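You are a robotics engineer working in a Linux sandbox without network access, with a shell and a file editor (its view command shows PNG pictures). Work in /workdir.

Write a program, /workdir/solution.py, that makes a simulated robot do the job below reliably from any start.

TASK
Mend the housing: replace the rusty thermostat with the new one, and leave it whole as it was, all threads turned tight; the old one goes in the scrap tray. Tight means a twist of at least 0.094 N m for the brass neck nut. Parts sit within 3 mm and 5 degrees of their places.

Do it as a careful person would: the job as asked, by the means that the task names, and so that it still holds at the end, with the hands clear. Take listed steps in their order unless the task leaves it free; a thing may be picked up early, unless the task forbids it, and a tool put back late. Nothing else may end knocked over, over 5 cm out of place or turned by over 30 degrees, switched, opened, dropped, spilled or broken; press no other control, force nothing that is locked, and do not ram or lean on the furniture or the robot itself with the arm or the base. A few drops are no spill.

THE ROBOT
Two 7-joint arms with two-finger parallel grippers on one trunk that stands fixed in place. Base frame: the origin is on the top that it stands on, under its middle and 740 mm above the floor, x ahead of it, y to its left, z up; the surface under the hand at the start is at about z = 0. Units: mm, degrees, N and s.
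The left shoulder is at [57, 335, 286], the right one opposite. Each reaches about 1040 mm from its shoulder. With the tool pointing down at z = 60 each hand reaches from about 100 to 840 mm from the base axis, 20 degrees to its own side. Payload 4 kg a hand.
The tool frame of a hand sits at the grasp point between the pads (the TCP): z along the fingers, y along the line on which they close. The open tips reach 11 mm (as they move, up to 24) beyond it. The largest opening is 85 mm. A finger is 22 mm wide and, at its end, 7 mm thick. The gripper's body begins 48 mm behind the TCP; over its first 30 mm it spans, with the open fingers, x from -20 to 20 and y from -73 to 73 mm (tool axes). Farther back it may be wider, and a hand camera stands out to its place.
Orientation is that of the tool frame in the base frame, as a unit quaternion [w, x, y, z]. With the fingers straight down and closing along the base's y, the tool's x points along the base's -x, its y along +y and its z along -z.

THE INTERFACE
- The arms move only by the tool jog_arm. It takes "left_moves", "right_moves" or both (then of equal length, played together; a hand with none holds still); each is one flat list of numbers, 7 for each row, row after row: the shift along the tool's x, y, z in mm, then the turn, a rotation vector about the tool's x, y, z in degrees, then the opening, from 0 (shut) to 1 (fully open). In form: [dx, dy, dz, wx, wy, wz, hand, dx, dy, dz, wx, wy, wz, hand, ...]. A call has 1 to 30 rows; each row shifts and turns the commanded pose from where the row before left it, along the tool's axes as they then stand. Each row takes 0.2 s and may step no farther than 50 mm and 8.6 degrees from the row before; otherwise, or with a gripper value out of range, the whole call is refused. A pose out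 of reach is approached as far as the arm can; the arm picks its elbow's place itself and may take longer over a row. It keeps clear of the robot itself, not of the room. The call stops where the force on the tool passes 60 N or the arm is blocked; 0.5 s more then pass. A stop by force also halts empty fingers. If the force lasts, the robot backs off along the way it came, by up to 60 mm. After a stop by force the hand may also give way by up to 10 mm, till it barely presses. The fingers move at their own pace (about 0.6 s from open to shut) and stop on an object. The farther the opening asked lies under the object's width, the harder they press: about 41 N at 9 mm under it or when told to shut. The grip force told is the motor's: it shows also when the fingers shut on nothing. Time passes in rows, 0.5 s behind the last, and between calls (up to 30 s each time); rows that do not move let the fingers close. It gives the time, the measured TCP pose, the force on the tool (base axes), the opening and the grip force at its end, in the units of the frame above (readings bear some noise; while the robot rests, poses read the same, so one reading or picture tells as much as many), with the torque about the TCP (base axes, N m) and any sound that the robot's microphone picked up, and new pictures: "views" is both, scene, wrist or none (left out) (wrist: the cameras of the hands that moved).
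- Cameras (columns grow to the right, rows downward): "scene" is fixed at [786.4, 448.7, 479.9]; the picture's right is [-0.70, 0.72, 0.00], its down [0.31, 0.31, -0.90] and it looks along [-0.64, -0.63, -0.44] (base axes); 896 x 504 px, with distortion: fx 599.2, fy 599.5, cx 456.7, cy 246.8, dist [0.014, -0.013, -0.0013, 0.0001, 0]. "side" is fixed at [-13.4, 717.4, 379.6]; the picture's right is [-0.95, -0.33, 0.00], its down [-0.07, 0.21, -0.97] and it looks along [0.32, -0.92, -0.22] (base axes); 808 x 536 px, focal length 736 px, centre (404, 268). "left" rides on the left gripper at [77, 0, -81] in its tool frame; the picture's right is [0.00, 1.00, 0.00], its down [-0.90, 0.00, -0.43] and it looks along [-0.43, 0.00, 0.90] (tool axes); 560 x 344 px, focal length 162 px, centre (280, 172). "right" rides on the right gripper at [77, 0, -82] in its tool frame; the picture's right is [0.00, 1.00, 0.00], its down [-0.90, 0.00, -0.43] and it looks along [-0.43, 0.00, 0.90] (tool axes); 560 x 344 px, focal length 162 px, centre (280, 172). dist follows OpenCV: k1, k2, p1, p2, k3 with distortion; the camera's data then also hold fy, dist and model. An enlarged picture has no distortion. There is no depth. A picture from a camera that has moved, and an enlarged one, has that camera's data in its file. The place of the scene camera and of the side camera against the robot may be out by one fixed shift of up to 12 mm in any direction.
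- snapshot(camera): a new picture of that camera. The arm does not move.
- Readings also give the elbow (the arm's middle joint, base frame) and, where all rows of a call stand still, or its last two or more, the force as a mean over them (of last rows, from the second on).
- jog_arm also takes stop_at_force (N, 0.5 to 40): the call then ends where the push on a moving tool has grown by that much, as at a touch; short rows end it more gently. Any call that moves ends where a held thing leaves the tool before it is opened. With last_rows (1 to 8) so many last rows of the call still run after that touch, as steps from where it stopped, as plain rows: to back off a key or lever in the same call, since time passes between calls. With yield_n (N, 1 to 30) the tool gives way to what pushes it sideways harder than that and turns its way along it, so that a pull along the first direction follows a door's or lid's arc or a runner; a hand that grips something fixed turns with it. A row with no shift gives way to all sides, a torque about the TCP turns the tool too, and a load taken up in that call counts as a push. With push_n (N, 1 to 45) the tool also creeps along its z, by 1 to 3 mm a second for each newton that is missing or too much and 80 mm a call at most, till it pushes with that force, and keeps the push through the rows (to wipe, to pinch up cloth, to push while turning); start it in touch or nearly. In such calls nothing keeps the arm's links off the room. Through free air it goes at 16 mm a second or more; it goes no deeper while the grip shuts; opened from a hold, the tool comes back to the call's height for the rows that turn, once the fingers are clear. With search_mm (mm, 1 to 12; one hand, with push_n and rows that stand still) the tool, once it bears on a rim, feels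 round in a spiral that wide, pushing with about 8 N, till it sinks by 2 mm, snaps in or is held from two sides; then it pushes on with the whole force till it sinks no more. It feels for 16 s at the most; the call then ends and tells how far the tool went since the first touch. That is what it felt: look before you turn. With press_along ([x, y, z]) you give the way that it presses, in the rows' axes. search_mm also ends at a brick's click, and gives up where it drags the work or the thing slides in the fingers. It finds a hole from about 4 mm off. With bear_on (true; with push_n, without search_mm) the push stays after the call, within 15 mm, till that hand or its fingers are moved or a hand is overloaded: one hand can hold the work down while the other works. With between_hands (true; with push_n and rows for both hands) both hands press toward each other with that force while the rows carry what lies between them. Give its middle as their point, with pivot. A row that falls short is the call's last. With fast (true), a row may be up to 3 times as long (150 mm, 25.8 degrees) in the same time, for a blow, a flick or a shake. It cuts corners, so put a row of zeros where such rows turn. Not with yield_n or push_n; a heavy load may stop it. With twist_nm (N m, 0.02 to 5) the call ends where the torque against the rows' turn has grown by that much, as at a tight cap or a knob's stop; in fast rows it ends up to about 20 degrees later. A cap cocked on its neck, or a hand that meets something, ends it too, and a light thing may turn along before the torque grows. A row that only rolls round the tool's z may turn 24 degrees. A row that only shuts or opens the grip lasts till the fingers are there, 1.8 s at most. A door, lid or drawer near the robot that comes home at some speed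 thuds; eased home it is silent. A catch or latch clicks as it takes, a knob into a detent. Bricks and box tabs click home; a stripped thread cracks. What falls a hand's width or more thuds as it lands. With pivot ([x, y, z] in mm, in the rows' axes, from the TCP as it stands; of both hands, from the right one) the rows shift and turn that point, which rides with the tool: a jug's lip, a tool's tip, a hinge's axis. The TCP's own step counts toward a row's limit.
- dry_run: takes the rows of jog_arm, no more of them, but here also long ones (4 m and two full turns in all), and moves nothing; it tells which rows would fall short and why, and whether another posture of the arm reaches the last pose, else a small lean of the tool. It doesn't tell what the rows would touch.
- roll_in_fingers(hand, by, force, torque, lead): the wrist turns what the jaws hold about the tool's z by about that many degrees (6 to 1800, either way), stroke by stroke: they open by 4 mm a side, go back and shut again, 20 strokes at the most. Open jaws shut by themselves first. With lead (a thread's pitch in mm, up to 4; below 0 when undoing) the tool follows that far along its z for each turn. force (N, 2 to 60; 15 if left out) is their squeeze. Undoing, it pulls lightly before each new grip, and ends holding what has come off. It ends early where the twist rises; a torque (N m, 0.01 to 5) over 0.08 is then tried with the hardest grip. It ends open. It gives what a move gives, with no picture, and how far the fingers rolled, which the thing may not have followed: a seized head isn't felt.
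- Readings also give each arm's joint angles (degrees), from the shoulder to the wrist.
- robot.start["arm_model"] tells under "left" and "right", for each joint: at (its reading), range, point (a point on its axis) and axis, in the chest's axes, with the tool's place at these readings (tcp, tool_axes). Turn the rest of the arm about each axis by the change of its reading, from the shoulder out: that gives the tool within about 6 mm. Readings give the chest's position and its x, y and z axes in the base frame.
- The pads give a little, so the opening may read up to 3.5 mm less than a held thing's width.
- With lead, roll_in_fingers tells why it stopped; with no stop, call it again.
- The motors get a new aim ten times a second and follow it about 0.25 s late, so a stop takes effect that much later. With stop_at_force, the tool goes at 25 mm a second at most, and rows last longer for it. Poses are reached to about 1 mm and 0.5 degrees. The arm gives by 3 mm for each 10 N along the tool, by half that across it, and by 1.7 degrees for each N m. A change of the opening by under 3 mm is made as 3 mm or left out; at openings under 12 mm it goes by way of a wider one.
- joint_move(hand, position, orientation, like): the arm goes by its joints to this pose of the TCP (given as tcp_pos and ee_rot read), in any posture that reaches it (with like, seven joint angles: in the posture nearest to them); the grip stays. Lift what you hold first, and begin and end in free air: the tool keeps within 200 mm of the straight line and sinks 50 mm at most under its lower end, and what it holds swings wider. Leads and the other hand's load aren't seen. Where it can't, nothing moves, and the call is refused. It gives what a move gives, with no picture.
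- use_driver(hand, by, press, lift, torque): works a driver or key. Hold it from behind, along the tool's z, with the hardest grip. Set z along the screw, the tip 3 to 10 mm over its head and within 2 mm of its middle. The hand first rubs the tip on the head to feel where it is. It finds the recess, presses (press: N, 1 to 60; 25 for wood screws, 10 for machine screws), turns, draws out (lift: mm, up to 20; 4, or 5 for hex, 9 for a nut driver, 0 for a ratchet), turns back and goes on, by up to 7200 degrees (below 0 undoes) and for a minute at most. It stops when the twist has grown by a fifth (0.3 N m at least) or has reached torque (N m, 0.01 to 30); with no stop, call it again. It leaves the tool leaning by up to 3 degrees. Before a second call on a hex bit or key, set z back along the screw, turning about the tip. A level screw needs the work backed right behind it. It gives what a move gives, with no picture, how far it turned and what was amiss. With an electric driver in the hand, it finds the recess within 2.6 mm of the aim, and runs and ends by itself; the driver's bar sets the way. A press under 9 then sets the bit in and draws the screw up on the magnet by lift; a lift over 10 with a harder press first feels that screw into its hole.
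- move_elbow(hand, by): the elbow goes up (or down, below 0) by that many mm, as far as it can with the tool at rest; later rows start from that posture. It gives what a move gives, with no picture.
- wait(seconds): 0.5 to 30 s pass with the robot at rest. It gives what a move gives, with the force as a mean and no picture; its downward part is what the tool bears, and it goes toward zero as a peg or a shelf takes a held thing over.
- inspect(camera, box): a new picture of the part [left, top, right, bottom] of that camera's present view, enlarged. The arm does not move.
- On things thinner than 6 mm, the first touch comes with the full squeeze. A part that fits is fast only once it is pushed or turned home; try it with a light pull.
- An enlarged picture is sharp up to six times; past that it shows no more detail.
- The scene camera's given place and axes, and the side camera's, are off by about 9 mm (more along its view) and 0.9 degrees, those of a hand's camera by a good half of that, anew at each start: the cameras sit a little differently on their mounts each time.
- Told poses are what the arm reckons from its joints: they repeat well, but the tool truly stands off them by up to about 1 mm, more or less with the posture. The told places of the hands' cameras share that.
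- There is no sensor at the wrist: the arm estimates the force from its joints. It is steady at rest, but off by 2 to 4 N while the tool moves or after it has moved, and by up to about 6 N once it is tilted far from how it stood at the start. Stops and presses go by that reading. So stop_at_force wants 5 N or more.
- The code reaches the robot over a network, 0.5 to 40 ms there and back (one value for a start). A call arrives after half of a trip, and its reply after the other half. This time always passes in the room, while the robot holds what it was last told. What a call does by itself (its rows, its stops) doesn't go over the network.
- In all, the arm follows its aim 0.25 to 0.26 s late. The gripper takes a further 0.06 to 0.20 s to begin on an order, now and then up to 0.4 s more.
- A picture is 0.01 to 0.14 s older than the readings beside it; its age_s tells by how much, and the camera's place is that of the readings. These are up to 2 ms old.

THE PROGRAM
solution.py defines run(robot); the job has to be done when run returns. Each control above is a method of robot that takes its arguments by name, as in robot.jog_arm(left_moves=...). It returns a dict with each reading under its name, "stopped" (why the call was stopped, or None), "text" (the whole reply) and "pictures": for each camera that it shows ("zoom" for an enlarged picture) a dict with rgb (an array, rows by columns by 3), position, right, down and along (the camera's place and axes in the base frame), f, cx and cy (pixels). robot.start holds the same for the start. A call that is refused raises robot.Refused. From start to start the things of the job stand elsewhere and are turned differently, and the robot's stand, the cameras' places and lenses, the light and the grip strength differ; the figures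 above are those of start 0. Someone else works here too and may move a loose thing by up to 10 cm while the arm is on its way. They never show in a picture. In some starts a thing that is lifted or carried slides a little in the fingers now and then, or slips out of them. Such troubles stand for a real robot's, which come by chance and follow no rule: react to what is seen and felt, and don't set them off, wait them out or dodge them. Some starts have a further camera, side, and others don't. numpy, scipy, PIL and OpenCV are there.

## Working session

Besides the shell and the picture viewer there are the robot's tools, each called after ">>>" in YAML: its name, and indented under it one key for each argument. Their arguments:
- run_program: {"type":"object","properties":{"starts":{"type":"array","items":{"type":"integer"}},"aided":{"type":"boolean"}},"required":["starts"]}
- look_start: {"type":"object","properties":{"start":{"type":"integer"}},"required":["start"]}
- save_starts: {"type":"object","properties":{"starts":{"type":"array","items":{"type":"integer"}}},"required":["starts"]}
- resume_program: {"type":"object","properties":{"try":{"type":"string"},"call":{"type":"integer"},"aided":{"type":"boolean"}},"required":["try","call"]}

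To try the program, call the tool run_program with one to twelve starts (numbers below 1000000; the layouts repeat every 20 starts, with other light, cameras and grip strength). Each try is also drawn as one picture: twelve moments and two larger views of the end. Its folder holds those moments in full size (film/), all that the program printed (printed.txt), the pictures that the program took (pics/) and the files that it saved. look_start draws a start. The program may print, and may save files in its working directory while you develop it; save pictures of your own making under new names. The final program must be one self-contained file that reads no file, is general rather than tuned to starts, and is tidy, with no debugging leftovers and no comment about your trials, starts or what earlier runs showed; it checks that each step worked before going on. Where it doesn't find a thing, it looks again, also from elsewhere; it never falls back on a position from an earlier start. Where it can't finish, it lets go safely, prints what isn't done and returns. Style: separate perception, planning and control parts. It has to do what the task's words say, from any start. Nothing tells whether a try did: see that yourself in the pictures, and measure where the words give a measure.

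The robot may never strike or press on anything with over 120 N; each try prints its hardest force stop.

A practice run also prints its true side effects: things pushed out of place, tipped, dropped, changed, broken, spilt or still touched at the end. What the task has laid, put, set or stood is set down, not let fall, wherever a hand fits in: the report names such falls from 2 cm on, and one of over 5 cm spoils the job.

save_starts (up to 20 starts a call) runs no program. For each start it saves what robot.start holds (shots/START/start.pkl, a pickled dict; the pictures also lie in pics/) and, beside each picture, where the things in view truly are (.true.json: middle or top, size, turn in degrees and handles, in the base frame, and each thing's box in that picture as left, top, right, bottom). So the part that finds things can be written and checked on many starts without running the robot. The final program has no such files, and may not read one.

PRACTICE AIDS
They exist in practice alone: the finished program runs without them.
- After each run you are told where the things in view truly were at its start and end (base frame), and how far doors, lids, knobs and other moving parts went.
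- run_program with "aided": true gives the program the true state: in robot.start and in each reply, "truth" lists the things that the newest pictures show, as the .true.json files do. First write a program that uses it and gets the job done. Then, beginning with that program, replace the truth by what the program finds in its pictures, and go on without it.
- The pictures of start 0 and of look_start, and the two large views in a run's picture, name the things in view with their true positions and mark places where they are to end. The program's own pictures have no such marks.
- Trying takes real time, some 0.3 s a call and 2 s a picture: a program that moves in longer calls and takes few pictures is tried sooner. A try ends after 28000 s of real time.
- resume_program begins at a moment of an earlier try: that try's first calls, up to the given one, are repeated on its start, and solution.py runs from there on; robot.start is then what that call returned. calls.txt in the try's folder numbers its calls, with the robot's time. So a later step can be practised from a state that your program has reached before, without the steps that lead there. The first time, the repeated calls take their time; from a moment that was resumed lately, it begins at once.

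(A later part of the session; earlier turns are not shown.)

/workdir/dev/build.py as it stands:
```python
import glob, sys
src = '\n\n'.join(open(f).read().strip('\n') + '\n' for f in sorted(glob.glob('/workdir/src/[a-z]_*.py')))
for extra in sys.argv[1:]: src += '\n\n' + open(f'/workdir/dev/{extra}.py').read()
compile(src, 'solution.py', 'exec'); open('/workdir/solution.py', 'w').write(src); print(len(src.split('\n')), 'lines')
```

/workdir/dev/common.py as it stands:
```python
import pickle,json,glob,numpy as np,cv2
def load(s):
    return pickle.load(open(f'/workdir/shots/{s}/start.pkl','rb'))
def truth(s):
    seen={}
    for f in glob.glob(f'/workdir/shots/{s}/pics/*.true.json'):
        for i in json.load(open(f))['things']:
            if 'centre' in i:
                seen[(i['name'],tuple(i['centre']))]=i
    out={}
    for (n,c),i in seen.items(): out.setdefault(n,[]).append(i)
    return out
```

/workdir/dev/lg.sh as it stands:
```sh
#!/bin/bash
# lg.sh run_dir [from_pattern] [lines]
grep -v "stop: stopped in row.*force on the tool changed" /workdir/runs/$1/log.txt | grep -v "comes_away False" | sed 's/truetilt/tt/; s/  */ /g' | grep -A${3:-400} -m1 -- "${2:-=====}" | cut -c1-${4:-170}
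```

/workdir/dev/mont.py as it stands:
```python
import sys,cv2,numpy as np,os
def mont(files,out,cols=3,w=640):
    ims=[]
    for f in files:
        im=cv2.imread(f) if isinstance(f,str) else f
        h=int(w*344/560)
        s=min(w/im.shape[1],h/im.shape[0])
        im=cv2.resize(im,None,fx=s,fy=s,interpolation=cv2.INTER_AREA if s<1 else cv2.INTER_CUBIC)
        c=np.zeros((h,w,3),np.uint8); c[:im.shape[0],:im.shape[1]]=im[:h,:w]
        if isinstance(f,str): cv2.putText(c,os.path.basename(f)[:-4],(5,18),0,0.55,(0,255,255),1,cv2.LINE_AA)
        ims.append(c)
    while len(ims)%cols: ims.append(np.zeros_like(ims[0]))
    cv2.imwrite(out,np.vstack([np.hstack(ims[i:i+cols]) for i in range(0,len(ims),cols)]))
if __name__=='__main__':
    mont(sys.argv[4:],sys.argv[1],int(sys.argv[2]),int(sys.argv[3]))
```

```bash
cd /workdir
dev/lg.sh 022_start300 'INJECT the second nut' 400 150 | grep -v "joints\|held step\|creep short 0.0" | cut -c1-160 | head -120
```

```text
!! INJECT the second nut H [-134. 88. 101.] gap 0.0
!! While trying to take the second nut off: slip
[329s c132] leads [[257, -278, 12], [175, -278, 12], [201, -278, 12], [371, 213, 12]]
[329s c133] v31 see brass neck nut NONE q0.10 [216.5 -35.3 89.3] yaw -24.3 tilt 0.5 d[ 0.6 -0. 0.2] err [ 2.5 94.7 70.3] -24.3 tt 0
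[329s c134] v32 see brass neck nut NONE q0.21 [220.8 -29.1 81.1] yaw 36.6 tilt 0.4 d[ 4.9 6.1 -0.4] err [ 6.8 100.9 62.1] -23.4 tt 0
[329s c135] v33 see brass neck nut NONE q0.00 [215.8 74. 89. ] yaw -36.0 tilt 0.0 d[-0.7 -0.7 0. ] err [-92.2 -81. 70. ] -5.0 tt 0
[329s c136] v34 see brass neck nut NONE q0.00 [215.8 74. 81.5] yaw -36.0 tilt 0.0 d[-0.7 -0.7 0. ] err [-92.2 -81. 62.5] -5.0 tt 0
[329s c137] v35 see brass neck nut NONE q0.13 [ 264.9 -271.1 18.5] yaw -0.2 tilt 0.3 d[8. 7.3 0. ] err [ 50.9 -141.1 -0.5] -0.2 tt 0
[329s c138] v36 see brass neck nut NONE q0.13 [ 167.9 -272.6 18.1] yaw 44.1 tilt 0.5 d[-7. 5.4 -0.4] err [ -46.1 -142.6 -0.9] -15.9 tt 0
[329s c139] v37 see brass neck nut NONE q0.10 [ 189.5 -272. 18.4] yaw -11.7 tilt 0.5 d[-11.4 6.1 -0.1] err [ -24.5 -142. -0.6] -11.7 tt 0
[329s c140] v38 see brass neck nut NONE q0.18 [375. 216.5 18.6] yaw -58.1 tilt 0.7 d[3.7 3.4 0.1] err [67. 61.5 -0.4] -27.1 tt 0
[336s c142] go l [ 257.9 -278.3 79.3] yaw 143.0 lean 0 off [ 0.7 0. -1.2] gap 85.2 j [ 82 58 24 58 -22 69 -23]
[341s c144] go l [ 258.4 -278.3 80.8] yaw 52.9 lean 0 off [ 0.9 0.1 -0.5] gap 85.2 j [74 57 6 57 -5 66 58]
[341s c145] v39 fallen brass neck nut NONE q0.28 [ 253.7 -282. 19.2] yaw -84.3 tilt 91.7 d[-3.2 -3.6 7.2] err [ 39.7 -152. 0.2] -24.3 tt 0
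[346s c146] go l [309.9 18.9 340.1] yaw -0.3 lean 0 off [ 0.3 -0.3 0.1] gap 14.4 j [ 49 12 -2 86 0 81 129]
[346s c147] leads [[383, 231, 12], [335, -275, 12], [337, -275, 12], [193, -276, 12]]
[346s c148] v42 see brass neck nut NONE q0.21 [216.8 -31.8 89.2] yaw -47.8 tilt 0.3 d[0.8 3.5 0.2] err [ 2.8 98.2 70.2] 12.2 tt 0
[346s c149] v43 see brass neck nut NONE q0.20 [216.6 -32.7 82.5] yaw 24.8 tilt 0.3 d[0.6 2.6 1. ] err [ 2.6 97.3 63.5] 24.8 tt 0
[346s c150] v44 see brass neck nut NONE q0.20 [217.4 71.7 89.3] yaw 23.2 tilt 0.3 d[ 1. -3. 0.3] err [-90.6 -83.3 70.3] -5.8 tt 0
[346s c151] v45 see brass neck nut NONE q0.20 [217.1 73. 82.5] yaw -1.1 tilt 0.4 d[ 0.7 -1.8 1. ] err [-90.9 -82. 63.5] 29.9 tt 0
[346s c152] v46 see brass neck nut NONE q0.21 [378.2 220.3 18.6] yaw 10.9 tilt 0.5 d[ -5.2 -10.7 0.1] err [70.2 65.3 -0.4] -18.1 tt 0
[346s c153] v47 see brass neck nut NONE q0.27 [ 331. -270.4 18.9] yaw 71.3 tilt 1.2 d[-3.9 4.4 0.4] err [ 117. -140.4 -0.1] 11.3 tt 0
[346s c154] v48 see brass neck nut NONE q0.30 [ 330.9 -270.7 18. ] yaw 73.1 tilt 1.7 d[-6. 4.1 -0.5] err [ 116.9 -140.7 -1. ] 13.1 tt 0
[346s c155] v49 see brass neck nut NONE q0.21 [ 193.1 -270. 17.8] yaw -23.4 tilt 1.7 d[ 0.3 6.1 -0.7] err [ -20.9 -140. -1.2] -23.4 tt 0
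[360s c158] go l [383.9 231.6 82.3] yaw -83.4 lean 0 off [0.4 0.3 0.5] gap 85.2 j [ 28 26 15 125 -12 30 -100]
[366s c160] go l [384. 231.1 81.5] yaw -173.3 lean 0 off [ 0.3 0.1 -0. ] gap 85.2 j [ 20 26 4 124 -3 30 -20]
[366s c161] v50 fallen brass neck nut NONE q0.15 [383.3 238.1 15.8] yaw -170.4 tilt 81.5 d[-0.1 7.1 3.8] err [75.3 83.1 -3.2] -19.4 tt 0
[373s c162] go l [ 335.4 -274.5 81.8] yaw 157.2 lean 0 off [0.3 0.2 0.1] gap 85.2 j [ 64 61 -4 48 4 71 -44]
[378s c164] go l [ 335.6 -274.7 81.3] yaw 66.7 lean 0 off [ 0.4 0.1 -0.2] gap 85.2 j [ 60 62 -17 48 16 72 40]
[378s c165] v52 fallen brass neck nut NONE q0.27 [ 337.1 -281.9 17.7] yaw 96.7 tilt 93.3 d[ 2.2 -7.1 5.7] err [ 123.1 -151.9 -1.3] -23.3 tt 0
[383s c166] go l [214.8 -34.6 172.5] yaw 134.7 lean 0 off [-0.7 0.4 0.2] gap 85.2 j [ 62 21 -7 107 4 52 -25]
[388s c169] go l [216.5 -35.6 152.5] yaw 44.7 lean 0 off [ 0.4 -0.3 0.3] gap 85.2 j [ 61 24 -8 109 4 48 64]
[388s c170] v54 fallen brass neck nut NONE q0.23 [222.3 -40. 87.7] yaw 39.2 tilt 3.0 d[ 6.3 -4.8 5.2] err [ 8.3 90. 68.7] -20.8 tt 0
[394s c171] go l [289.8 208.7 280.1] yaw 179.7 lean 0 off [-0.3 -0.4 0.1] gap 13.7 j [ 38 -5 10 116 1 68 -28]
[394s c172] leads [[263, -278, 12], [179, -278, 12], [203, -278, 12], [227, -278, 12]]
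[394s c173] v57 see brass neck nut NONE q0.09 [205. -29.1 89.9] yaw 59.5 tilt 0.3 d[-10.9 6.1 0.9] err [ -9. 100.9 70.9] -0.5 tt 0
[394s c174] v58 see brass neck nut NONE q0.07 [215.1 -33.9 80.6] yaw -0.1 tilt 0.5 d[-0.8 1.4 -0.9] err [ 1.1 96.1 61.6] -0.1 tt 0
[394s c175] v59 see brass neck nut NONE q0.23 [226.5 84.5 88.6] yaw 11.0 tilt 0.7 d[10.1 9.8 -0.4] err [-81.5 -70.5 69.6] -18.0 tt 0
[394s c176] v60 see brass neck nut NONE q0.24 [222.6 80.7 80.9] yaw -12.7 tilt 0.7 d[ 6.2 6. -0.7] err [-85.4 -74.3 61.9] 18.3 tt 0
[394s c177] v61 see brass neck nut NONE q0.14 [ 270. -271.2 18.6] yaw 0.6 tilt 1.0 d[7.1 7.3 0.1] err [ 56. -141.2 -0.4] 0.6 tt 0
[394s c178] v62 see brass neck nut NONE q0.15 [ 168.2 -269.3 17.7] yaw -11.6 tilt 0.4 d[-10.7 8.7 -0.8] err [ -45.8 -139.3 -1.3] -11.6 tt 0
[394s c179] v63 see brass neck nut NONE q0.09 [ 193. -270.2 17.3] yaw -72.2 tilt 0.3 d[-9.9 7.9 -1.2] err [ -21. -140.2 -1.7] -12.2 tt 0
[394s c180] v64 see brass neck nut NONE q0.09 [ 221.8 -271.1 18.7] yaw 11.9 tilt 0.1 d[-5.1 7.1 0.2] err [ 7.8 -141.1 -0.3] 11.9 tt 0
[403s c181] go l [ 263.5 -278.5 81. ] yaw 144.0 lean 0 off [ 0.4 -0. -0.4] gap 85.2 j [ 72 57 2 56 -1 67 -35]
[408s c183] go l [ 263.5 -278.5 82.1] yaw 53.7 lean 0 off [ 0.4 -0. 0.3] gap 85.2 j [ 65 58 -16 56 14 68 47]
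[408s c184] v65 fallen brass neck nut NONE q0.29 [ 255.2 -282.6 21.4] yaw -83.9 tilt 91.4 d[-7.7 -4.1 9.4] err [ 41.2 -152.6 2.4] -23.9 tt 0
[412s c185] NOTE ['left hand out of reach, approached as far as the arm can: row 14 (row 14: the arm would meet the other arm; short by 7.0 mm and 6.0
!! While trying to take the second nut off: the left hand did not get where it was sent
[412s c186] leads []
[412s c187] v68 see brass neck nut NONE q0.00 [215.3 -36. 89. ] yaw -36.0 tilt 0.0 d[-0.7 -0.7 0. ] err [ 1.3 94. 70. ] 24.0 tt 0
[412s c188] v69 see brass neck nut NONE q0.00 [215.3 -36. 81.5] yaw -36.0 tilt 0.0 d[-0.7 -0.7 0. ] err [ 1.3 94. 62.5] 24.0 tt 0
[412s c189] v70 see brass neck nut NONE q0.00 [215.8 74. 89. ] yaw -36.0 tilt 0.0 d[-0.7 -0.7 0. ] err [-92.2 -81. 70. ] -5.0 tt 0
[412s c190] v71 see brass neck nut NONE q0.00 [215.8 74. 81.5] yaw -36.0 tilt 0.0 d[-0.7 -0.7 0. ] err [-92.2 -81. 62.5] -5.0 tt 0
[414s c191] NOTE ['left hand out of reach, approached as far as the arm can: row 1 (row 1: the arm would meet the other arm; short by 33.0 mm and 0.0 
!! While trying to take the second nut off: the left hand did not get where it was sent
[414s c192] leads []
[414s c193] v73 see brass neck nut NONE q0.00 [215.3 -36. 89. ] yaw -36.0 tilt 0.0 d[-0.7 -0.7 0. ] err [ 1.3 94. 70. ] 24.0 tt 0
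[414s c194] v74 see brass neck nut NONE q0.00 [215.3 -36. 81.5] yaw -36.0 tilt 0.0 d[-0.7 -0.7 0. ] err [ 1.3 94. 62.5] 24.0 tt 0
[414s c195] v75 see brass neck nut NONE q0.00 [215.8 74. 89. ] yaw -36.0 tilt 0.0 d[-0.7 -0.7 0. ] err [-92.2 -81. 70. ] -5.0 tt 0
[414s c196] v76 see brass neck nut NONE q0.00 [215.8 74. 81.5] yaw -36.0 tilt 0.0 d[-0.7 -0.7 0. ] err [-92.2 -81. 62.5] -5.0 tt 0
[421s c198] go l [308.1 18.8 340.3] yaw -0.0 lean 0 off [-0.7 -0.4 0.1] gap 13.9 j [ 32 14 -26 86 6 81 122]
[421s c199] leads [[383, 231, 12], [201, -278, 12], [167, -278, 12], [311, -277, 12]]
[421s c200] v78 see brass neck nut NONE q0.22 [217.3 -32. 89.2] yaw 47.4 tilt 0.1 d[1.3 3.3 0.2] err [ 3.3 98. 70.2] -12.6 tt 0
[421s c201] v79 see brass neck nut NONE q0.21 [217. -32.8 82.6] yaw 0.4 tilt 0.2 d[1.1 2.4 1.1] err [ 3. 97.2 63.6] 0.4 tt 0
[421s c202] v80 see brass neck nut NONE q0.21 [217.6 71.5 89.5] yaw -60.3 tilt 0.5 d[ 1.2 -3.2 0.5] err [-90.4 -83.5 70.5] -29.3 tt 0
[421s c203] v81 see brass neck nut NONE q0.20 [217.4 72.7 82.1] yaw -37.4 tilt 0.4 d[ 0.9 -2.1 0.6] err [-90.6 -82.3 63.1] -6.4 tt 0
[421s c204] v82 see brass neck nut NONE q0.26 [377.7 221.6 18.9] yaw -13.3 tilt 0.3 d[-5.7 -9.4 0.4] err [69.7 66.6 -0.1] 17.7 tt 0
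[421s c205] v83 see brass neck nut NONE q0.17 [ 193.8 -271.4 18.8] yaw -48.7 tilt 1.1 d[-7.1 6.8 0.3] err [ -20.2 -141.4 -0.2] 11.3 tt 0
[421s c206] v84 see brass neck nut NONE q0.20 [ 166.5 -271.2 19. ] yaw -11.6 tilt 1.2 d[-0.4 6.8 0.5] err [ -47.5 -141.2 -0. ] -11.6 tt 0
[421s c207] v85 see brass neck nut NONE q0.25 [ 303.9 -270.4 17.8] yaw -72.3 tilt 0.5 d[-6.9 6.2 -0.7] err [ 89.9 -140.4 -1.2] -12.3 tt 0
[434s c209] go l [382.8 232.4 82.2] yaw -83.5 lean 0 off [-0.4 0.9 0.4] gap 85.2 j [ 25 26 11 125 -10 30 -103]
[439s c211] go l [383.2 231.2 82.5] yaw -173.1 lean 0 off [-0.1 0.1 0.5] gap 85.2 j [ 18 26 1 125 -1 30 -23]
[439s c212] v86 fallen brass neck nut NONE q0.25 [384.6 239.1 19.3] yaw 18.0 tilt 91.2 d[1.2 8.1 7.3] err [76.6 84.1 0.3] -11.0 tt 0
[447s c213] go l [ 200.6 -278.3 82.6] yaw 132.2 lean 0 off [-0.1 -0.1 0.6] gap 85.2 j [ 71 55 -13 62 12 64 -36]
[451s c215] NOTE ['left hand out of reach, approached as far as the arm can: row 17 (row 17: the arm would meet the other arm; short by 20.0 mm and 0.
!! While trying to take the second nut off: the left hand did not get where it was sent
[451s c216] leads []
[451s c217] v90 see brass neck nut NONE q0.00 [215.3 -36. 89. ] yaw -36.0 tilt 0.0 d[-0.7 -0.7 0. ] err [ 1.3 94. 70. ] 24.0 tt 0
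[451s c218] v91 see brass neck nut NONE q0.00 [215.3 -36. 81.5] yaw -36.0 tilt 0.0 d[-0.7 -0.7 0. ] err [ 1.3 94. 62.5] 24.0 tt 0
[451s c219] v92 see brass neck nut NONE q0.00 [215.8 74. 89. ] yaw -36.0 tilt 0.0 d[-0.7 -0.7 0. ] err [-92.2 -81. 70. ] -5.0 tt 0
[451s c220] v93 see brass neck nut NONE q0.00 [215.8 74. 81.5] yaw -36.0 tilt 0.0 d[-0.7 -0.7 0. ] err [-92.2 -81. 62.5] -5.0 tt 0
[456s c222] go l [310.3 18.5 340.8] yaw -0.2 lean 0 off [ 0.6 -0.6 0.5] gap 13.7 j [ 22 16 -39 85 10 82 119]
[456s c223] leads [[381, 235, 12], [309, 157, 12], [303, -275, 12], [255, -274, 12]]
[456s c224] v95 see brass neck nut NONE q0.22 [217.2 -31.3 89.4] yaw 11.8 tilt 0.2 d[1.3 3.9 0.4] err [ 3.2 98.7 70.4] 11.8 tt 0
[456s c225] v96 see brass neck nut NONE q0.21 [216.8 -32.1 82.3] yaw 1.0 tilt 0.2 d[0.9 3.1 0.8] err [ 2.8 97.9 63.3] 1.0 tt 0
[456s c226] v97 see brass neck nut NONE q0.20 [217.6 72.1 89.7] yaw -13.0 tilt 0.2 d[ 1.2 -2.6 0.6] err [-90.4 -82.9 70.7] 18.0 tt 0
[456s c227] v98 see brass neck nut NONE q0.20 [217.4 73.4 82.2] yaw -25.4 tilt 0.3 d[ 0.9 -1.4 0.7] err [-90.6 -81.6 63.2] 5.6 tt 0
[456s c228] v99 see brass neck nut NONE q0.18 [384.2 226.8 18.1] yaw -36.4 tilt 1.1 d[ 2.7 -8.1 -0.4] err [76.2 71.8 -0.9] -5.4 tt 0
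[456s c229] v100 see brass neck nut ok q0.91 [308. 155.7 17.2] yaw 27.0 tilt 0.6 d[-1. -1.6 -1.3] err [ 0. 0.7 -1.8] -2.0 tt 0
[456s c229] choose_grip left drawback 0 [308.2 155.8 36.7] yaw 57 lean 1 width 12.8
[462s c230] go l [309.6 155.4 84.8] yaw 56.8 lean 1 off [ 0.6 -0.3 0.5] gap 23.5 j [ 18 25 -21 129 17 29 71]
[462s c231] v101 see brass neck nut ok q0.94 [307.7 155. 18.3] yaw 27.6 tilt 0.4 d[-0.3 -0.7 1.1] err [-0.3 0. -0.7] -1.4 tt 0
[467s c234] jaws 0 gap 12.7 force 34.3
[469s c236] v102 held brass neck nut ok q0.83 [308.1 154. 48.9] yaw 27.8 tilt 0.6 d[-0.4 -0.8 -0.2] err [ 0.1 -0. -0.1] -0.2 tt 0
[471s c237] go l [305.1 154.5 63.8] yaw 59.3 lean 0 off [-0.2 -0.4 0.3] gap 12.7 j [ 22 27 -17 132 20 23 65]
[471s c238] v103 held brass neck nut ok q0.85 [304.7 153.6 44.1] yaw 29.3 tilt 0.2 d[-0. 0. -0.] err [-0.3 -0.4 0.1] -0.7 tt 0
[475s c240] creep short 14.3 l [305.8 155.3 38.5] yaw 59.8 lean 0 off [ 0.3 0.1 -0. ] gap 12.7 j [ 25 31 -13 133 23 17 62]
[475s c240] lower high 0.3
[476s c241] jaws 24 gap 24.0 force 0.1
[477s c243] v104 see brass neck nut ok q0.97 [305.7 154.5 18.6] yaw 30.0 tilt 0.2 d[ 0.2 0.1 -0.1] err [-0.3 -0.5 -0.4] -0.0 tt 0
[477s c243] ===== take the outlet neck off
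[483s c245] go l [309.6 19.5 339.8] yaw -0.1 lean 0 off [ 0.1 0.3 -0.1] gap 13.9 j [ 40 13 -14 86 3 82 126]
[483s c246] choose_grip left drawback 0 [216.2 19.7 108. ] yaw -0 lean 0 width 48.3
[486s c247] go l [216.3 19.8 185. ] yaw -0.1 lean 0 off [ 0. 0. -0.3] gap 67.7 j [ 49 15 -17 114 6 51 111]
[486s c248] v106 see outlet neck ok q0.70 [216.4 20.2 74.7] yaw -90.2 tilt 0.1 d[ 0.2 0.4 -0.3] err [-1. 0.1 -0.8] -0.2 tt 0
[493s c251] jaws 0 gap 48.5 force 34.7
[495s c253] v107 held outlet neck ok q0.72 [216.7 20.5 104.6] yaw -90.4 tilt 0.2 d[ 0.3 -0.1 -0. ] err [-0.8 -0.6 -0.9] -0.4 tt 0
!! INJECT the outlet neck H [ 46. 132. 75.] gap 0.0
!! While trying to take the outlet neck off: slip
[509s c259] go l [309.2 19.3 339.7] yaw -0.2 lean 0 off [-0.1 -0. -0.2] gap 14.9 j [ 37 13 -18 86 4 82 125]
[509s c261] leads [[352, -19, 12], [172, -27, 23], [90, 336, 0], [87, -327, 0]]
[509s c262] v110 see outlet neck ok q0.59 [216.3 21.1 67. ] yaw 89.8 tilt 2.5 d[ 0.1 1.3 -8. ] err [-138.7 38.3 44.5] -163.2 tt 0
[509s c262] choose_grip left drawback 0 [215.7 22.3 100. ] yaw -0 lean 2 width 48.3
[514s c264] go l [214.5 26. 177.1] yaw -0.4 lean 3 off [ 0.2 0.5 -0. ] gap 67.7 j [ 44 14 -23 118 8 46 109]
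[514s c265] v111 see outlet neck NONE q0.50 [216.5 20. 65.9] yaw 89.8 tilt 1.1 d[ 0.2 -1. -1.1] err [-137.4 35.9 43.4] -163.2 tt 0
[514s c266] leads [[466, -15, 0], [172, -22, 23], [76, -311, 0], [81, 312, 0]]
[514s c267] v113 see outlet neck NONE q0.51 [216.3 20.4 66.5] yaw 89.5 tilt 1.3 d[ 0.1 0.6 -8.5] err [-137.5 36.6 44. ] -163.5 tt 0
[514s c268] v114 see outlet neck NONE q0.32 [199.7 27.2 92.4] yaw 98.7 tilt 3.0 d[-16.5 7.4 -2.6] err [-153.7 41.9 69.9] -154.3 tt 0
[514s c269] v115 see outlet neck NONE q0.31 [495.9 15.5 10.1] yaw -163.5 tilt 1.3 d[30.1 30.8 0.1] err [142. 30.3 -12.4] -56.5 tt 0
[514s c270] v116 see outlet neck NONE q0.41 [187.8 18.3 34. ] yaw -63.1 tilt 1.6 d[15.4 40.1 1. ] err [-166.7 34.4 11.5] 43.9 tt 0
```

```bash
cd /workdir && cat > dev/ls.sh <<'E'
#!/bin/bash
# ls.sh run from_pattern lines : short log
grep -v "stop: stopped in row.*force on the tool changed\|comes_away False\|joints\|held step\|creep short 0.0\| jaws .*force 0\." /workdir/runs/$1/log.txt | grep -v "see .* NONE q0\.[0-3]" | sed 's/truetilt/tt/; s/  */ /g; s/ off \[[^]]*\]//; s/ d\[[^]]*\]//; s/\(\.[0-9]\)\([] ]\)/\2/g; s/brass neck //; s/outlet //; s/thermostat/th/; s/^\[\([0-9]*\)s c[0-9]*\]/\1/' | grep -A${3:-60} -m1 -- "$2" | cut -c1-${4:-130}
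E
chmod +x dev/ls.sh; dev/ls.sh 022_start304 'INJECT the outlet\|INJECT the neck' 36; echo; dev/ls.sh 022_start309 'INJECT the neck' 18; echo; dev/ls.sh 022_start305 'INJECT the second' 22
```

```text
!! INJECT the neck H [ 44. 149. 47.] gap 34.8
!! While trying to take the neck off: slip
364 go l [309 20 340] yaw 0 lean 0 gap 14 j [ 57 12 8 87 -2 81 131]
364 leads [[373, -26, 12], [170, -23, 23], [92, 334, 0], [94, -328, 0]]
364 v37 see neck ok q0.61 [216 20 66] yaw -89 tilt 2 err [-150 45 44] 0 tt 0
364 choose_grip left drawback 0 [214 21 99] yaw 0 lean 3 width 48.3
368 go l [211 23 178] yaw 0 lean 3 gap 67 j [ 68 13 3 118 2 47 114]
368 v38 see neck NONE q0.51 [217 20 64] yaw 90 tilt 1 err [-149 44 41] 180 tt 0
368 leads [[467, -22, 0], [173, -21, 23], [383, 393, 0], [82, 313, 0]]
368 v40 see neck NONE q0.48 [216 21 67] yaw -91 tilt 2 err [-148. 46 45. ] -1 tt 0
381 go l [467 -21 219] yaw -144 lean 0 gap 85 j [ 55 36 25 74 -15 73 -65]
385 go l [467 -22 219] yaw 125 lean 0 gap 85 j [42 35 2 74 -1 71 15]
385 v46 fallen neck NONE q0.26 [482 -75 51] yaw -73 tilt 106 err [ 97 -28 -11] 16 tt 0
401 go l [309 20 339] yaw -0 lean 0 gap 13 j [ 32 14 -25 86 6 81 123]
401 leads [[373, -26, 12], [170, -23, 23], [94, 334, 0], [94, -326, 0]]
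401 v49 see neck ok q0.61 [216 20 65] yaw -90 tilt 3 err [-150 44 43] -0 tt 0
401 choose_grip left drawback 0 [214 20 98] yaw -0 lean 3 width 48.3
406 go l [210 19 177] yaw 0 lean 3 gap 67 j [ 44 17 -28 116 14 50 100]
406 v50 see neck NONE q0.51 [217 20 63] yaw 90 tilt 1 err [-149 43 41] -179 tt 0
406 leads [[467, -22, 0], [173, -20, 23], [468, 484, 0], [82, 318, 0]]
406 v52 see neck NONE q0.49 [215 20 67] yaw -89 tilt 3 err [-148. 44 45] 0 tt 0
406 v57 see neck NONE q0.42 [ 69 321 9] yaw -113 tilt 1 err [-295 345 -12] -23 tt 0
418 go l [467 -21 220] yaw -144 lean 0 gap 85 j [ 53 36 22 74 -13 72 -66]
422 go l [467 -21 220] yaw 125 lean 0 gap 85 j [41 35 1 74 0 71 14]
422 v58 fallen neck NONE q0.39 [480 -29. 47] yaw -101 tilt 112 err [ 95 -26 -18] -11 tt 0
438 go l [309 20 339] yaw 0 lean 0 gap 13 j [ 30 14 -27 86 6 82 122]
438 leads [[373, -28, 12], [170, -23, 23], [92, 332, 0], [96, -328, 0]]
438 v61 see neck ok q0.61 [216 20 66] yaw -89 tilt 2 err [-149 45 44] 0 tt 0
438 choose_grip left drawback 0 [215 21 99] yaw 0 lean 3 width 48.3
443 go l [212 24. 177] yaw 0 lean 3 gap 67 j [ 39 16 -31 118 12 47 103]
443 v62 see neck NONE q0.51 [217 20 64] yaw 89 tilt 1 err [-149 45 42. ] 179 tt 0
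443 leads [[467, -24, 0], [173, -21, 23], [467, 483, 0], [381, 395, 0]]
454 go l [466 -24 220] yaw -145 lean 0 gap 85 j [ 52 36 20 74 -12 72 -66]
458 go l [466 -24. 221] yaw 124 lean 0 gap 85 j [40 35 -2 74 2 72 13]
458 v70 fallen neck NONE q0.37 [479 -24 44] yaw -107 tilt 106 err [ 95 -23 -19] -17 tt 0
474 go l [309 20 340] yaw 0 lean 0 gap 14 j [ 27 14 -30 86 7 82 122]
474 leads [[373, -26, 12], [170, -23, 23], [92, 334, 0], [94, -328, 0]]

!! INJECT the neck H [-14. 66. 107.] gap 0.0
!! While trying to fit the neck: slip
455 leads [[506, 67, 12], [585, -77, 23]]
455 v60 see neck ok q0.60 [529 -32 64] yaw 179 tilt 1 err [ 20 -105 36] -179 tt 11
455 choose_grip left drawback 0 [528 -32 97] yaw 90 lean 1 width 48.3
458 go l [526 -31 175. ] yaw 89 lean 1 gap 67 j [36 43 -3 67 3 68 51]
458 v61 see neck ok q0.53 [529 -32 65] yaw 179 tilt 1 err [ 20 -105 37. ] -180 tt 11
464 jaws 0 gap 12 force 34.7
!! While trying to fit the neck: the fingers did not close well on the outlet neck
468 choose_grip left drawback 0 [528 -31 98] yaw 89 lean 2 width 48.3
470 go l [525 -30 175] yaw 89 lean 2 gap 67 j [36 43 -4 68 4 68 51]
470 v62 see neck ok q0.53 [529 -32 64] yaw 179 tilt 1 err [ 20 -105 36] -179 tt 11
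476 jaws 0 gap 12 force 34.8
!! While trying to fit the neck: the fingers did not close well on the outlet neck
480 choose_grip left drawback 0 [528 -31 97] yaw 89 lean 1 width 48.3
482 go l [527. -31 175] yaw 89 lean 1 gap 67 j [36 43 -4 67 3 69 52]
482 v63 see neck ok q0.54 [529 -31 64] yaw 179 tilt 1 err [ 20 -105 36. ] -179 tt 11
488 jaws 0 gap 12 force 34.9
!! While trying to fit the neck: the fingers did not close well on the outlet neck

!! INJECT the second nut H [-94. -3. 116.] gap 0.0
!! While trying to take the second nut off: slip
325 leads [[414, -25, 12], [412, -25, 12], [328, 131, 12], [232, -3, 12]]
325 v30 see nut NONE q0.41 [412 -25 18] yaw -23 tilt 0 err [-0 -0 -0] -27 tt 90
334 go l [414. -25 81] yaw 41 lean 0 gap 84 j [ 35 42 -16 92 14 48 82]
339 go l [413 -25 81] yaw -13 lean 0 gap 84 j [ 40 41 -8 92 7 47 143]
339 v33 fallen nut ok q0.85 [413 -25. 19] yaw -85 tilt 89 err [ 0 -0. 0] -29 tt 90
339 choose_grip left drawback 89 [413 -25 40] yaw 94 lean 15 width 14
344 go l [413 -25 81] yaw 40 lean 0 gap 84 j [ 50 40 8 93 -7 47 100]
346 go l [413 -25 82. ] yaw -14 lean 0 gap 84 j [ 40 41 -8 93 6 47 144]
346 v35 see nut ok q0.83 [413 -24 18] yaw -85 tilt 90 err [ 0 0 -0] -29 tt 90
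346 choose_grip left drawback 89 [413 -25 39] yaw 94 lean 15 width 14
351 go l [412 -13 83] yaw 94 lean 15 gap 24 j [ 44 35 10 107 -32 33 76]
354 creep short 11 l [413 -22 50] yaw 94 lean 15 gap 24 j [ 42 39 6 107 -34 27 78]
!! While trying to take the second nut off: the hand met something on its way to the second nut
357 choose_grip left drawback 89 [413 -25 39] yaw 94 lean 15 width 14
361 go l [413 -25. 80] yaw 40 lean 0 gap 85 j [48 40 5 93 -5 47 99]
363 go l [414. -24 81] yaw -14 lean 0 gap 85 j [ 40 41 -9 93 8 47 143]
363 v37 see nut ok q0.83 [413 -24 18] yaw -85 tilt 90 err [ 0 0 -0] -29 tt 90
363 choose_grip left drawback 89 [413 -25 39] yaw 94 lean 15 width 14
368 go l [412. -12 83] yaw 94 lean 15 gap 25 j [ 42 35 7 107 -31 32 74]
372 creep short 3 l [410 -23 43] yaw 94 lean 15 gap 25 j [ 41 40 4 107 -32 26 76]
!! While trying to take the second nut off: the hand met something on its way to the second nut
```

```bash
cd /workdir && ls runs/022_start314/o*.jpg | tail -2; ls runs/022_start316/o0[45]*.jpg | tr '\n' ' '; python dev/mont.py dev/m.png 3 520 runs/022_start304/o038.jpg runs/022_start305/o035.jpg runs/022_start314/o059.jpg runs/022_start317/o233.jpg runs/022_start115/o330.jpg runs/022_start309/o060.jpg; dev/ls.sh 022_start316 'INJECT the rusty' 16;  dev/ls.sh 022_start314 'INJECT the rusty' 14
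```

```text
runs/022_start314/o069.jpg
runs/022_start314/o071.jpg
runs/022_start316/o041.jpg runs/022_start316/o042.jpg runs/022_start316/o043.jpg runs/022_start316/o044.jpg runs/022_start316/o045.jpg runs/022_start316/o046.jpg runs/022_start316/o047.jpg runs/022_start316/o049.jpg runs/022_start316/o050.jpg runs/022_start316/o051.jpg runs/022_start316/o052.jpg runs/022_start316/o054.jpg runs/022_start316/o055.jpg runs/022_start316/o056.jpg runs/022_start316/o057.jpg runs/022_start316/o058.jpg runs/022_start316/o059.jpg !! INJECT the rusty th H [206. 124. 119.] gap 0.0
!! While trying to put the rusty th in the scrap tray: slip
415 leads [[379, -151, 16]]
419 go l [ 377 -150 108] yaw 168 lean 0 gap 85 j [ 62 46 10 74 -8 60 -39]
424 go l [ 378 -151 108] yaw 78 lean 0 gap 85 j [ 51 47 -10 73 9 60 39]
424 v51 fallen rusty th NONE q0.30 [ 376 -150 38. ] yaw 92 tilt 7 err [-3 3 -1. ] 19 tt 62
435 go l [360 20. 339] yaw -0 lean 0 gap 13 j [ 26 19 -29 80 9 84 126]
435 leads [[380, -153, 16], [399, -256, 12]]
444 go l [ 399 -256 104] yaw 160 lean 0 gap 85 j [ 60 62 2 41 -2 77 -40]
449 go l [ 399. -256 104] yaw 70 lean 0 gap 85 j [ 57 62 -10 41 9 78 46]
449 v57 fallen rusty th NONE q0.40 [ 413 -249 39] yaw 82 tilt 77 err [ 33 -95 0] 9 tt 62
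458 go l [266 20. 129] yaw 45 lean 0 gap 85 j [ 43 24 -18 115 10 43 68]
463 go l [266 20 129] yaw -10 lean 0 gap 85 j [ 49 23 -9 115 5 42 128]
463 v59 fallen rusty th NONE q0.39 [270 23. 62. ] yaw -163 tilt 17 err [-109 177. 23. ] -56 tt 62
476 go l [341 209 280. ] yaw 179 lean 0 gap 14 j [ 34 2 12 110 -1 68 -22]
476 leads [[378, -158, 16], [437, -257, 12]]
483 go l [ 432 -252. 104] yaw 166 lean 0 gap 85 j [ 59 65 8 34 -7 81 -41]
!! INJECT the rusty th H [ 96. 42. 129.] gap 0.0
!! While trying to put the rusty th in the scrap tray: slip
436 leads [[540, 55, 12], [712, 133, 12], [642, 149, 12]]
446 go l [539 54 104] yaw -96 lean 0 gap 85 j [ 41 45 21 80 -17 58 -101]
451 go l [539 54 104] yaw 173 lean 0 gap 85 j [ 30 44 0 80 -1 56 -23]
451 v57 fallen rusty th ok q0.70 [536 53 33] yaw -100 tilt 139 err [-0 -0 0] 4 tt 140
451 choose_grip left drawback 97 [534 44 41] yaw 77 lean 30 width 53
461 go l [536 53 103] yaw -95 lean 0 gap 85 j [ 38 44 14 81 -11 56 -106]
464 go l [536 54 104] yaw 174 lean 0 gap 85 j [ 25 44 -9 80 7 57 -30]
464 v59 see rusty th ok q0.72 [536 53 32] yaw -100 tilt 139 err [-0 -0 -0] 4 tt 140
464 choose_grip left drawback 97 [534 44 41] yaw 77 lean 30 width 53
470 go l [527 14 95] yaw 77 lean 30 gap 67 j [ 39 60 -19 59 39 86 40]
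474 creep short 15 l [533 37 54] yaw 76 lean 30 gap 67 j [ 37 61 -18 65 41 79 38]
!! While trying to put the rusty th in the scrap tray: the hand met something on its way to the rusty thermostat
477 choose_grip left drawback 97 [534 44 41] yaw 77 lean 30 width 53
```

View /workdir/dev/m.png

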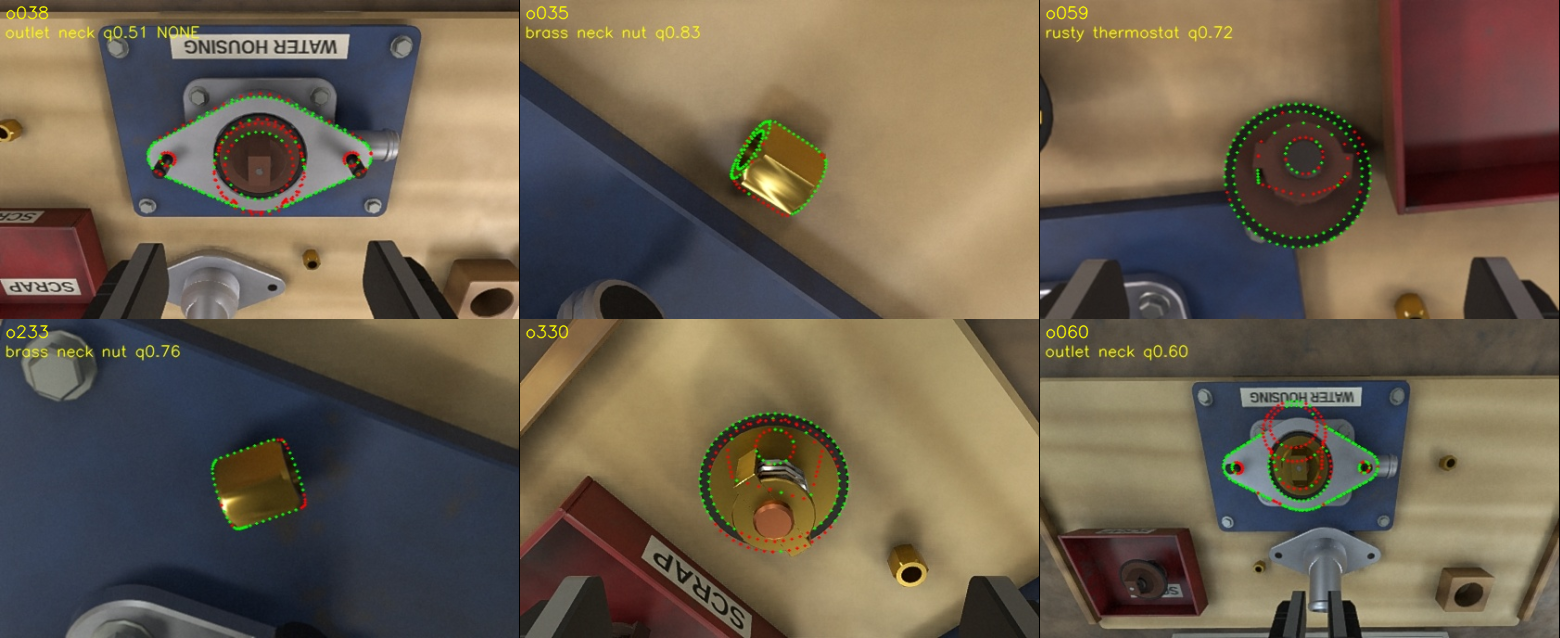

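```bash
cd /workdir && dev/ls.sh 022_start115 'INJECT the new' 400 150 | grep -v "^[0-9]* go l.*lean 0 gap 8[45]\|leads\|fallen.*NONE" | head -44; grep "NOTE.*reach" runs/022_start115/log.txt | cut -c1-200;  dev/ls.sh 022_start317 'INJECT the first nut H \[ 55' 14
```

```text
!! INJECT the new th H [ -9. 20. 129.] gap 0.0
!! While trying to fit the new th: slip
496 go l [309 20 339] yaw 0 lean 0 gap 13 j [ 48 12 -4 87 1 81 128]
530 NOTE ['left hand out of reach, approached as far as the arm can: row 16 (row 16: the arm would meet the other arm; short by 0 mm and 7 degrees)']
!! While trying to fit the new th: the left hand did not get where it was sent
556 go l [309 19 339] yaw 0 lean 0 gap 14 j [ 30 14 -28 86 7 82 122]
614 go l [289 209 279] yaw -179 lean 0 gap 14 j [ 28 -4 1 116 0 68 -28]
655 go l [ 290 -170. 279] yaw 0 lean 0 gap 14 j [ 52 37 -27 63 16 83 104]
705 go l [169 20 300] yaw 0 lean 0 gap 13 j [ 55 4 -16 104 1 72 108]
753 NOTE ['left hand out of reach, approached as far as the arm can: row 15 (row 15: the arm would meet the other arm; short by 0 mm and 7 degrees)']
!! While trying to fit the new th: the left hand did not get where it was sent
779 go l [308 20 340] yaw 0 lean 0 gap 14 j [ 26 15 -34 86 8 82 120]
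795 v134 fallen new th ok q0.45 [444 103 27] yaw -178 tilt 91 err [ 6 -0 -0] -89 tt 89
795 choose_grip left drawback 60 [437 103 40] yaw 0 lean 15 width 53
811 v136 see new th ok q0.52 [444 103 27] yaw -179 tilt 91 err [ 6 -0 -0] 90 tt 89
811 choose_grip left drawback 60 [437 103 40] yaw 0 lean 15 width 53
818 go l [423 103 92] yaw 0 lean 15 gap 67 j [ 22 30 -22 119 47 29 98]
824 jaws 0 gap 53 force 19.6
825 v138 held new th NONE q0.36 [445 103 57] yaw -178 tilt 91 err [ 7 -0 -0] -89 tt 89
841 go l [ 222 -196 73. ] yaw 129 lean 60 gap 53 j [ 90 53 -2 130 -40 -64 0]
841 v139 held new th NONE q0.38 [ 229 -204 62] yaw -89 tilt 16 err [-1 1 -7] -85 tt 165
845 creep short 6 l [ 222 -197 39] yaw 129 lean 60 gap 53 j [ 90 59 -2 128 -39 -67 -3]
845 lower high -7.9
848 v143 see new th ok q0.56 [ 226 -201 27] yaw 54 tilt 2 err [-0 0 -7] 62 tt 180
848 choose_grip left drawback 0 [ 227 -202 62] yaw 144 lean 2 width 12.2
889 go l [ 230 -202 92] yaw 144 lean 2 gap 26 j [ 60 49 -21 76 17 60 -48]
889 v144 see new th NONE q0.41 [ 226. -201 26] yaw 63 tilt 0 err [-1. 0 -8] 71 tt 180
911 go l [310. 20 339] yaw 0 lean 0 gap 14 j [ 27 15 -32 86 8 82 121]
911 v152 see new th NONE q0.43 [ 227 -198 33] yaw -9 tilt 2 err [ 0 3 -1] -1 tt 180
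961 go l [291 209 280] yaw -179 lean 0 gap 14 j [ 16 -4 -10 116 -1 68 -26]
961 v162 see new th NONE q0.46 [ 230 -194. 33] yaw -7 tilt 2 err [ 3 8. -1] 0 tt 180
969 go l [ 289 -169 279] yaw 0 lean 0 gap 14 j [ 54 36 -22 63 13 83 106]
969 v165 see new th ok q0.54 [ 225 -202 28] yaw 2 tilt 3 err [-1 -0 -6] 10 tt 180
969 choose_grip left drawback 0 [ 226 -204 63] yaw 92 lean 4 width 12.2
976 go l [ 226. -206 92] yaw 91 lean 4 gap 25 j [72 48 -1 73 2 62 14]
976 v166 see new th NONE q0.46 [ 226 -201 26] yaw -0 tilt 1 err [-0 0 -8] 7 tt 180
996 go l [309 20 340] yaw 0 lean 0 gap 14 j [ 26 14 -32 86 7 82 122]
996 v174 see new th ok q0.55 [ 226 -201 29] yaw 0 tilt 1 err [-0 0 -5] 8 tt 180
996 choose_grip left drawback 0 [ 226 -202 64] yaw 90 lean 2 width 12.2
1003 go l [ 227 -202 95] yaw 90 lean 2 gap 25 j [ 66 47 -13 76 12 59 8]
1003 v175 see new th NONE q0.43 [ 226 -201. 26] yaw -2 tilt 0 err [-0 1. -8] 5 tt 180
1024 go l [309. 21 339] yaw 0 lean 0 gap 14 j [ 26 14 -32 86 8 82 121]
1024 v183 see new th ok q0.52 [ 226 -199 30] yaw -6 tilt 2 err [-0 2 -4] 1 tt 180
1024 choose_grip left drawback 0 [ 226 -201 66. ] yaw 84 lean 2 width 12.2
[530s c256] NOTE ['left hand out of reach, approached as far as the arm can: row 16 (row 16: the arm would meet the other arm; short by 0.0 mm and 7.0 degrees)']
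[753s c341] NOTE ['left hand out of reach, approached as far as the arm can: row 15 (row 15: the arm would meet the other arm; short by 0.0 mm and 7.0 degrees)']
!! INJECT the first nut H [ 55. 0. 103.] gap 0.0
!! While trying to screw the first nut on: slip
1100 leads [[234, -63, 23], [347, 208, 12], [350, -280, 12], [404, -280, 12]]
1100 v225 see nut NONE q0.45 [234 -62 30] yaw -18 tilt 0 err [ 0 -0 -0] -19 tt 90
1105 go l [234 -63 92] yaw 111 lean 0 gap 85 j [ 66 32 1 107 -1 40 4]
1108 go l [233 -62 111] yaw 56 lean 0 gap 85 j [ 59 31 -10 106 8 44 50]
1108 v229 fallen nut ok q0.80 [234 -62 30] yaw 42 tilt 89 err [ 0 -0 -0] -18 tt 90
1108 choose_grip left drawback 107 [230 -66 51] yaw -137 lean 30 width 14
1113 go l [234 -63 93] yaw 112 lean 0 gap 85 j [ 70 32 5 107 -4 41 6]
1115 go l [234 -62 113] yaw 57 lean 0 gap 85 j [ 58 31 -11 106 8 44 50]
1115 v231 see nut ok q0.72 [234 -63. 30] yaw 43 tilt 89 err [ 0 -1. -0] -17 tt 90
1115 choose_grip left drawback 107 [230 -66 51] yaw -137 lean 30 width 14
1124 go l [217 -79 84. ] yaw -136 lean 30 gap 24 j [ 98 47 22 91 10 62 -129]
1127 creep short 18 l [223 -74 67] yaw -136 lean 30 gap 24 j [ 98 48 22 93 10 58 -129]
!! While trying to screw the first nut on: the hand met something on its way to the first nut
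```

```bash
cd /workdir && python dev/mont.py dev/m.png 3 520 runs/022_start316/o051.jpg runs/022_start316/o052.jpg $(for v in $(dev/ls.sh 022_start317 'INJECT the rusty' 8 | grep -o "v[0-9]* fallen" | head -1 | tr -dc 0-9); do printf "runs/022_start317/o%03d.jpg runs/022_start317/o%03d.jpg" $v $((v+1)); done) runs/022_start115/o329.jpg runs/022_start115/o328.jpg; dev/ls.sh 022_start317 'INJECT the rusty' 6; cat dev/off.py dev/t12.py | head -70
```

```text
!! INJECT the rusty th H [204. 126. 129.] gap 0.0
!! While trying to put the rusty th in the scrap tray: slip
615 leads [[338, -186, 16], [395, -276, 12]]
615 v104 see rusty th ok q0.86 [ 337 -186 39] yaw -90 tilt 0 err [-0 -1 0] -0 tt 0
615 choose_grip left drawback 0 [ 337 -186 74] yaw -1 lean 0 width 12.2
618 go l [ 338 -185 104] yaw -0 lean 0 gap 26 j [ 54 49 -14 71 12 61 111]
618 leads []
import sys, pickle, glob
sys.path.insert(0, '/workdir/dev')
for f_ in sorted(glob.glob('/workdir/src/[a-f]_*.py')): exec(compile(open(f_).read(), f_, 'exec'))
from mont import mont
from common import truth
np.set_printoptions(precision=2, suppress=True, linewidth=220)
def load(path, mount=None):
    d = pickle.load(open(path, 'rb'))
    v = View(d, Pose(d['tcp'], d['R']), mount or CAMERA, d['gap']); v.raw = d['rgb']; v.truth = d.get('truth'); v.gap = d['gap']; v.name = path.split('/')[-1][:-4]
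    return v
def tr(view, name): return [t for t in view.truth if name in t['name'] and 'centre' in t]
def draw(view, items=(), up=2, text=''):
    im = view.raw[..., ::-1].copy(); im[view.clear == 0] = im[view.clear == 0] * 0.8 + [40, 0, 40]
    im = cv2.resize(im, None, fx=up, fy=up, interpolation=cv2.INTER_CUBIC)
    for thing, pose in items:
        t = Trace(thing, pose, view); near = max(.35, 1 / t.scale); f, w = t.seek(near)
        for u, vis, a, b in zip((t.pixels + .5) * up - .5, t.visible, f, w):
            if np.abs(u).max() < 1e4 and vis: cv2.circle(im, tuple(np.round(u * 16).astype(int)), 24, (0, 255, 0) if b > .5 and abs(a) < near * t.scale else (0, 0, 255), -1, cv2.LINE_AA, 4)
    cv2.putText(im, view.name + ' ' + text, (5, 28), 0, 0.9, (0, 255, 255), 2, cv2.LINE_AA)
    return im
def rectify(view, pose, half, res):
    hx, hy = (half, half) if np.isscalar(half) else half
    X, Y = np.meshgrid(np.arange(-hx, hx + 1e-6, res), -np.arange(-hy, hy + 1e-6, res))
    return view.read(view.raw, view.project(pose @ np.stack([X, Y, 0 * X], -1)))[..., ::-1]
def show(p): return f'{p.p} yaw {p.yaw:.2f} tilt {p.tilt:.2f}'
import sys; sys.path.insert(0,'/workdir/dev')
from off import *; from dd import *; import time
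TH = {'brass neck nut': NUT, 'outlet neck': NECK, 'new thermostat': NEW_THERMOSTAT, 'rusty thermostat': OLD_THERMOSTAT, 'water housing': HOUSING, 'scrap tray': TRAY}
CENTRE = {'water housing': [0, 0, 48.5], 'scrap tray': [0, 0, 14], 'outlet neck': [0, .5, 31.5]}
def view(d, n):
    p = raw(d, n); v = View(p, Pose(p['tcp'], p['R']), Pose(*p['mount']), p['gap']); v.raw = p['rgb']; v.truth = p['truth']; v.name = f"{d.split('start')[1]} v{n}"; return v
def groups():
    out = []
    for r in records():
        if r['kind'] == 'far': out.append(dict(r, near=[], t=true(r)))
        elif r['kind'] == 'zoom': out[-1]['zoom'] = r['n']
        else: out[-1]['near'].append(r['n'])
    return out
if __name__ == '__main__':
    for name, com in (('outlet neck', [0, 3, 11]),):
        th = TH[name]; P = np.vstack([s.corners for s in th.solids]); H = ConvexHull(P)
        from scipy.optimize import minimize
        res = {}
        for d0 in Rotation.random(300, random_state=1).apply([0, 0, 1]):
            f = lambda d: ((P - com) @ (d / length(d))).max()
            r = minimize(f, d0, method='Nelder-Mead', options=dict(initial_simplex=d0 + np.vstack([np.zeros(3), .05 * np.eye(3)]))); d = r.x / length(r.x)
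            k = (int(round(np.degrees(np.arccos(-d[2])) / 3) * 3), int(round(bearing(d) / 6) * 6) if d[2] > -.99 else 0); res.setdefault(k, []).append(r.fun)
        for k in sorted(res): print(k, len(res[k]), round(min(res[k]), 1))
```

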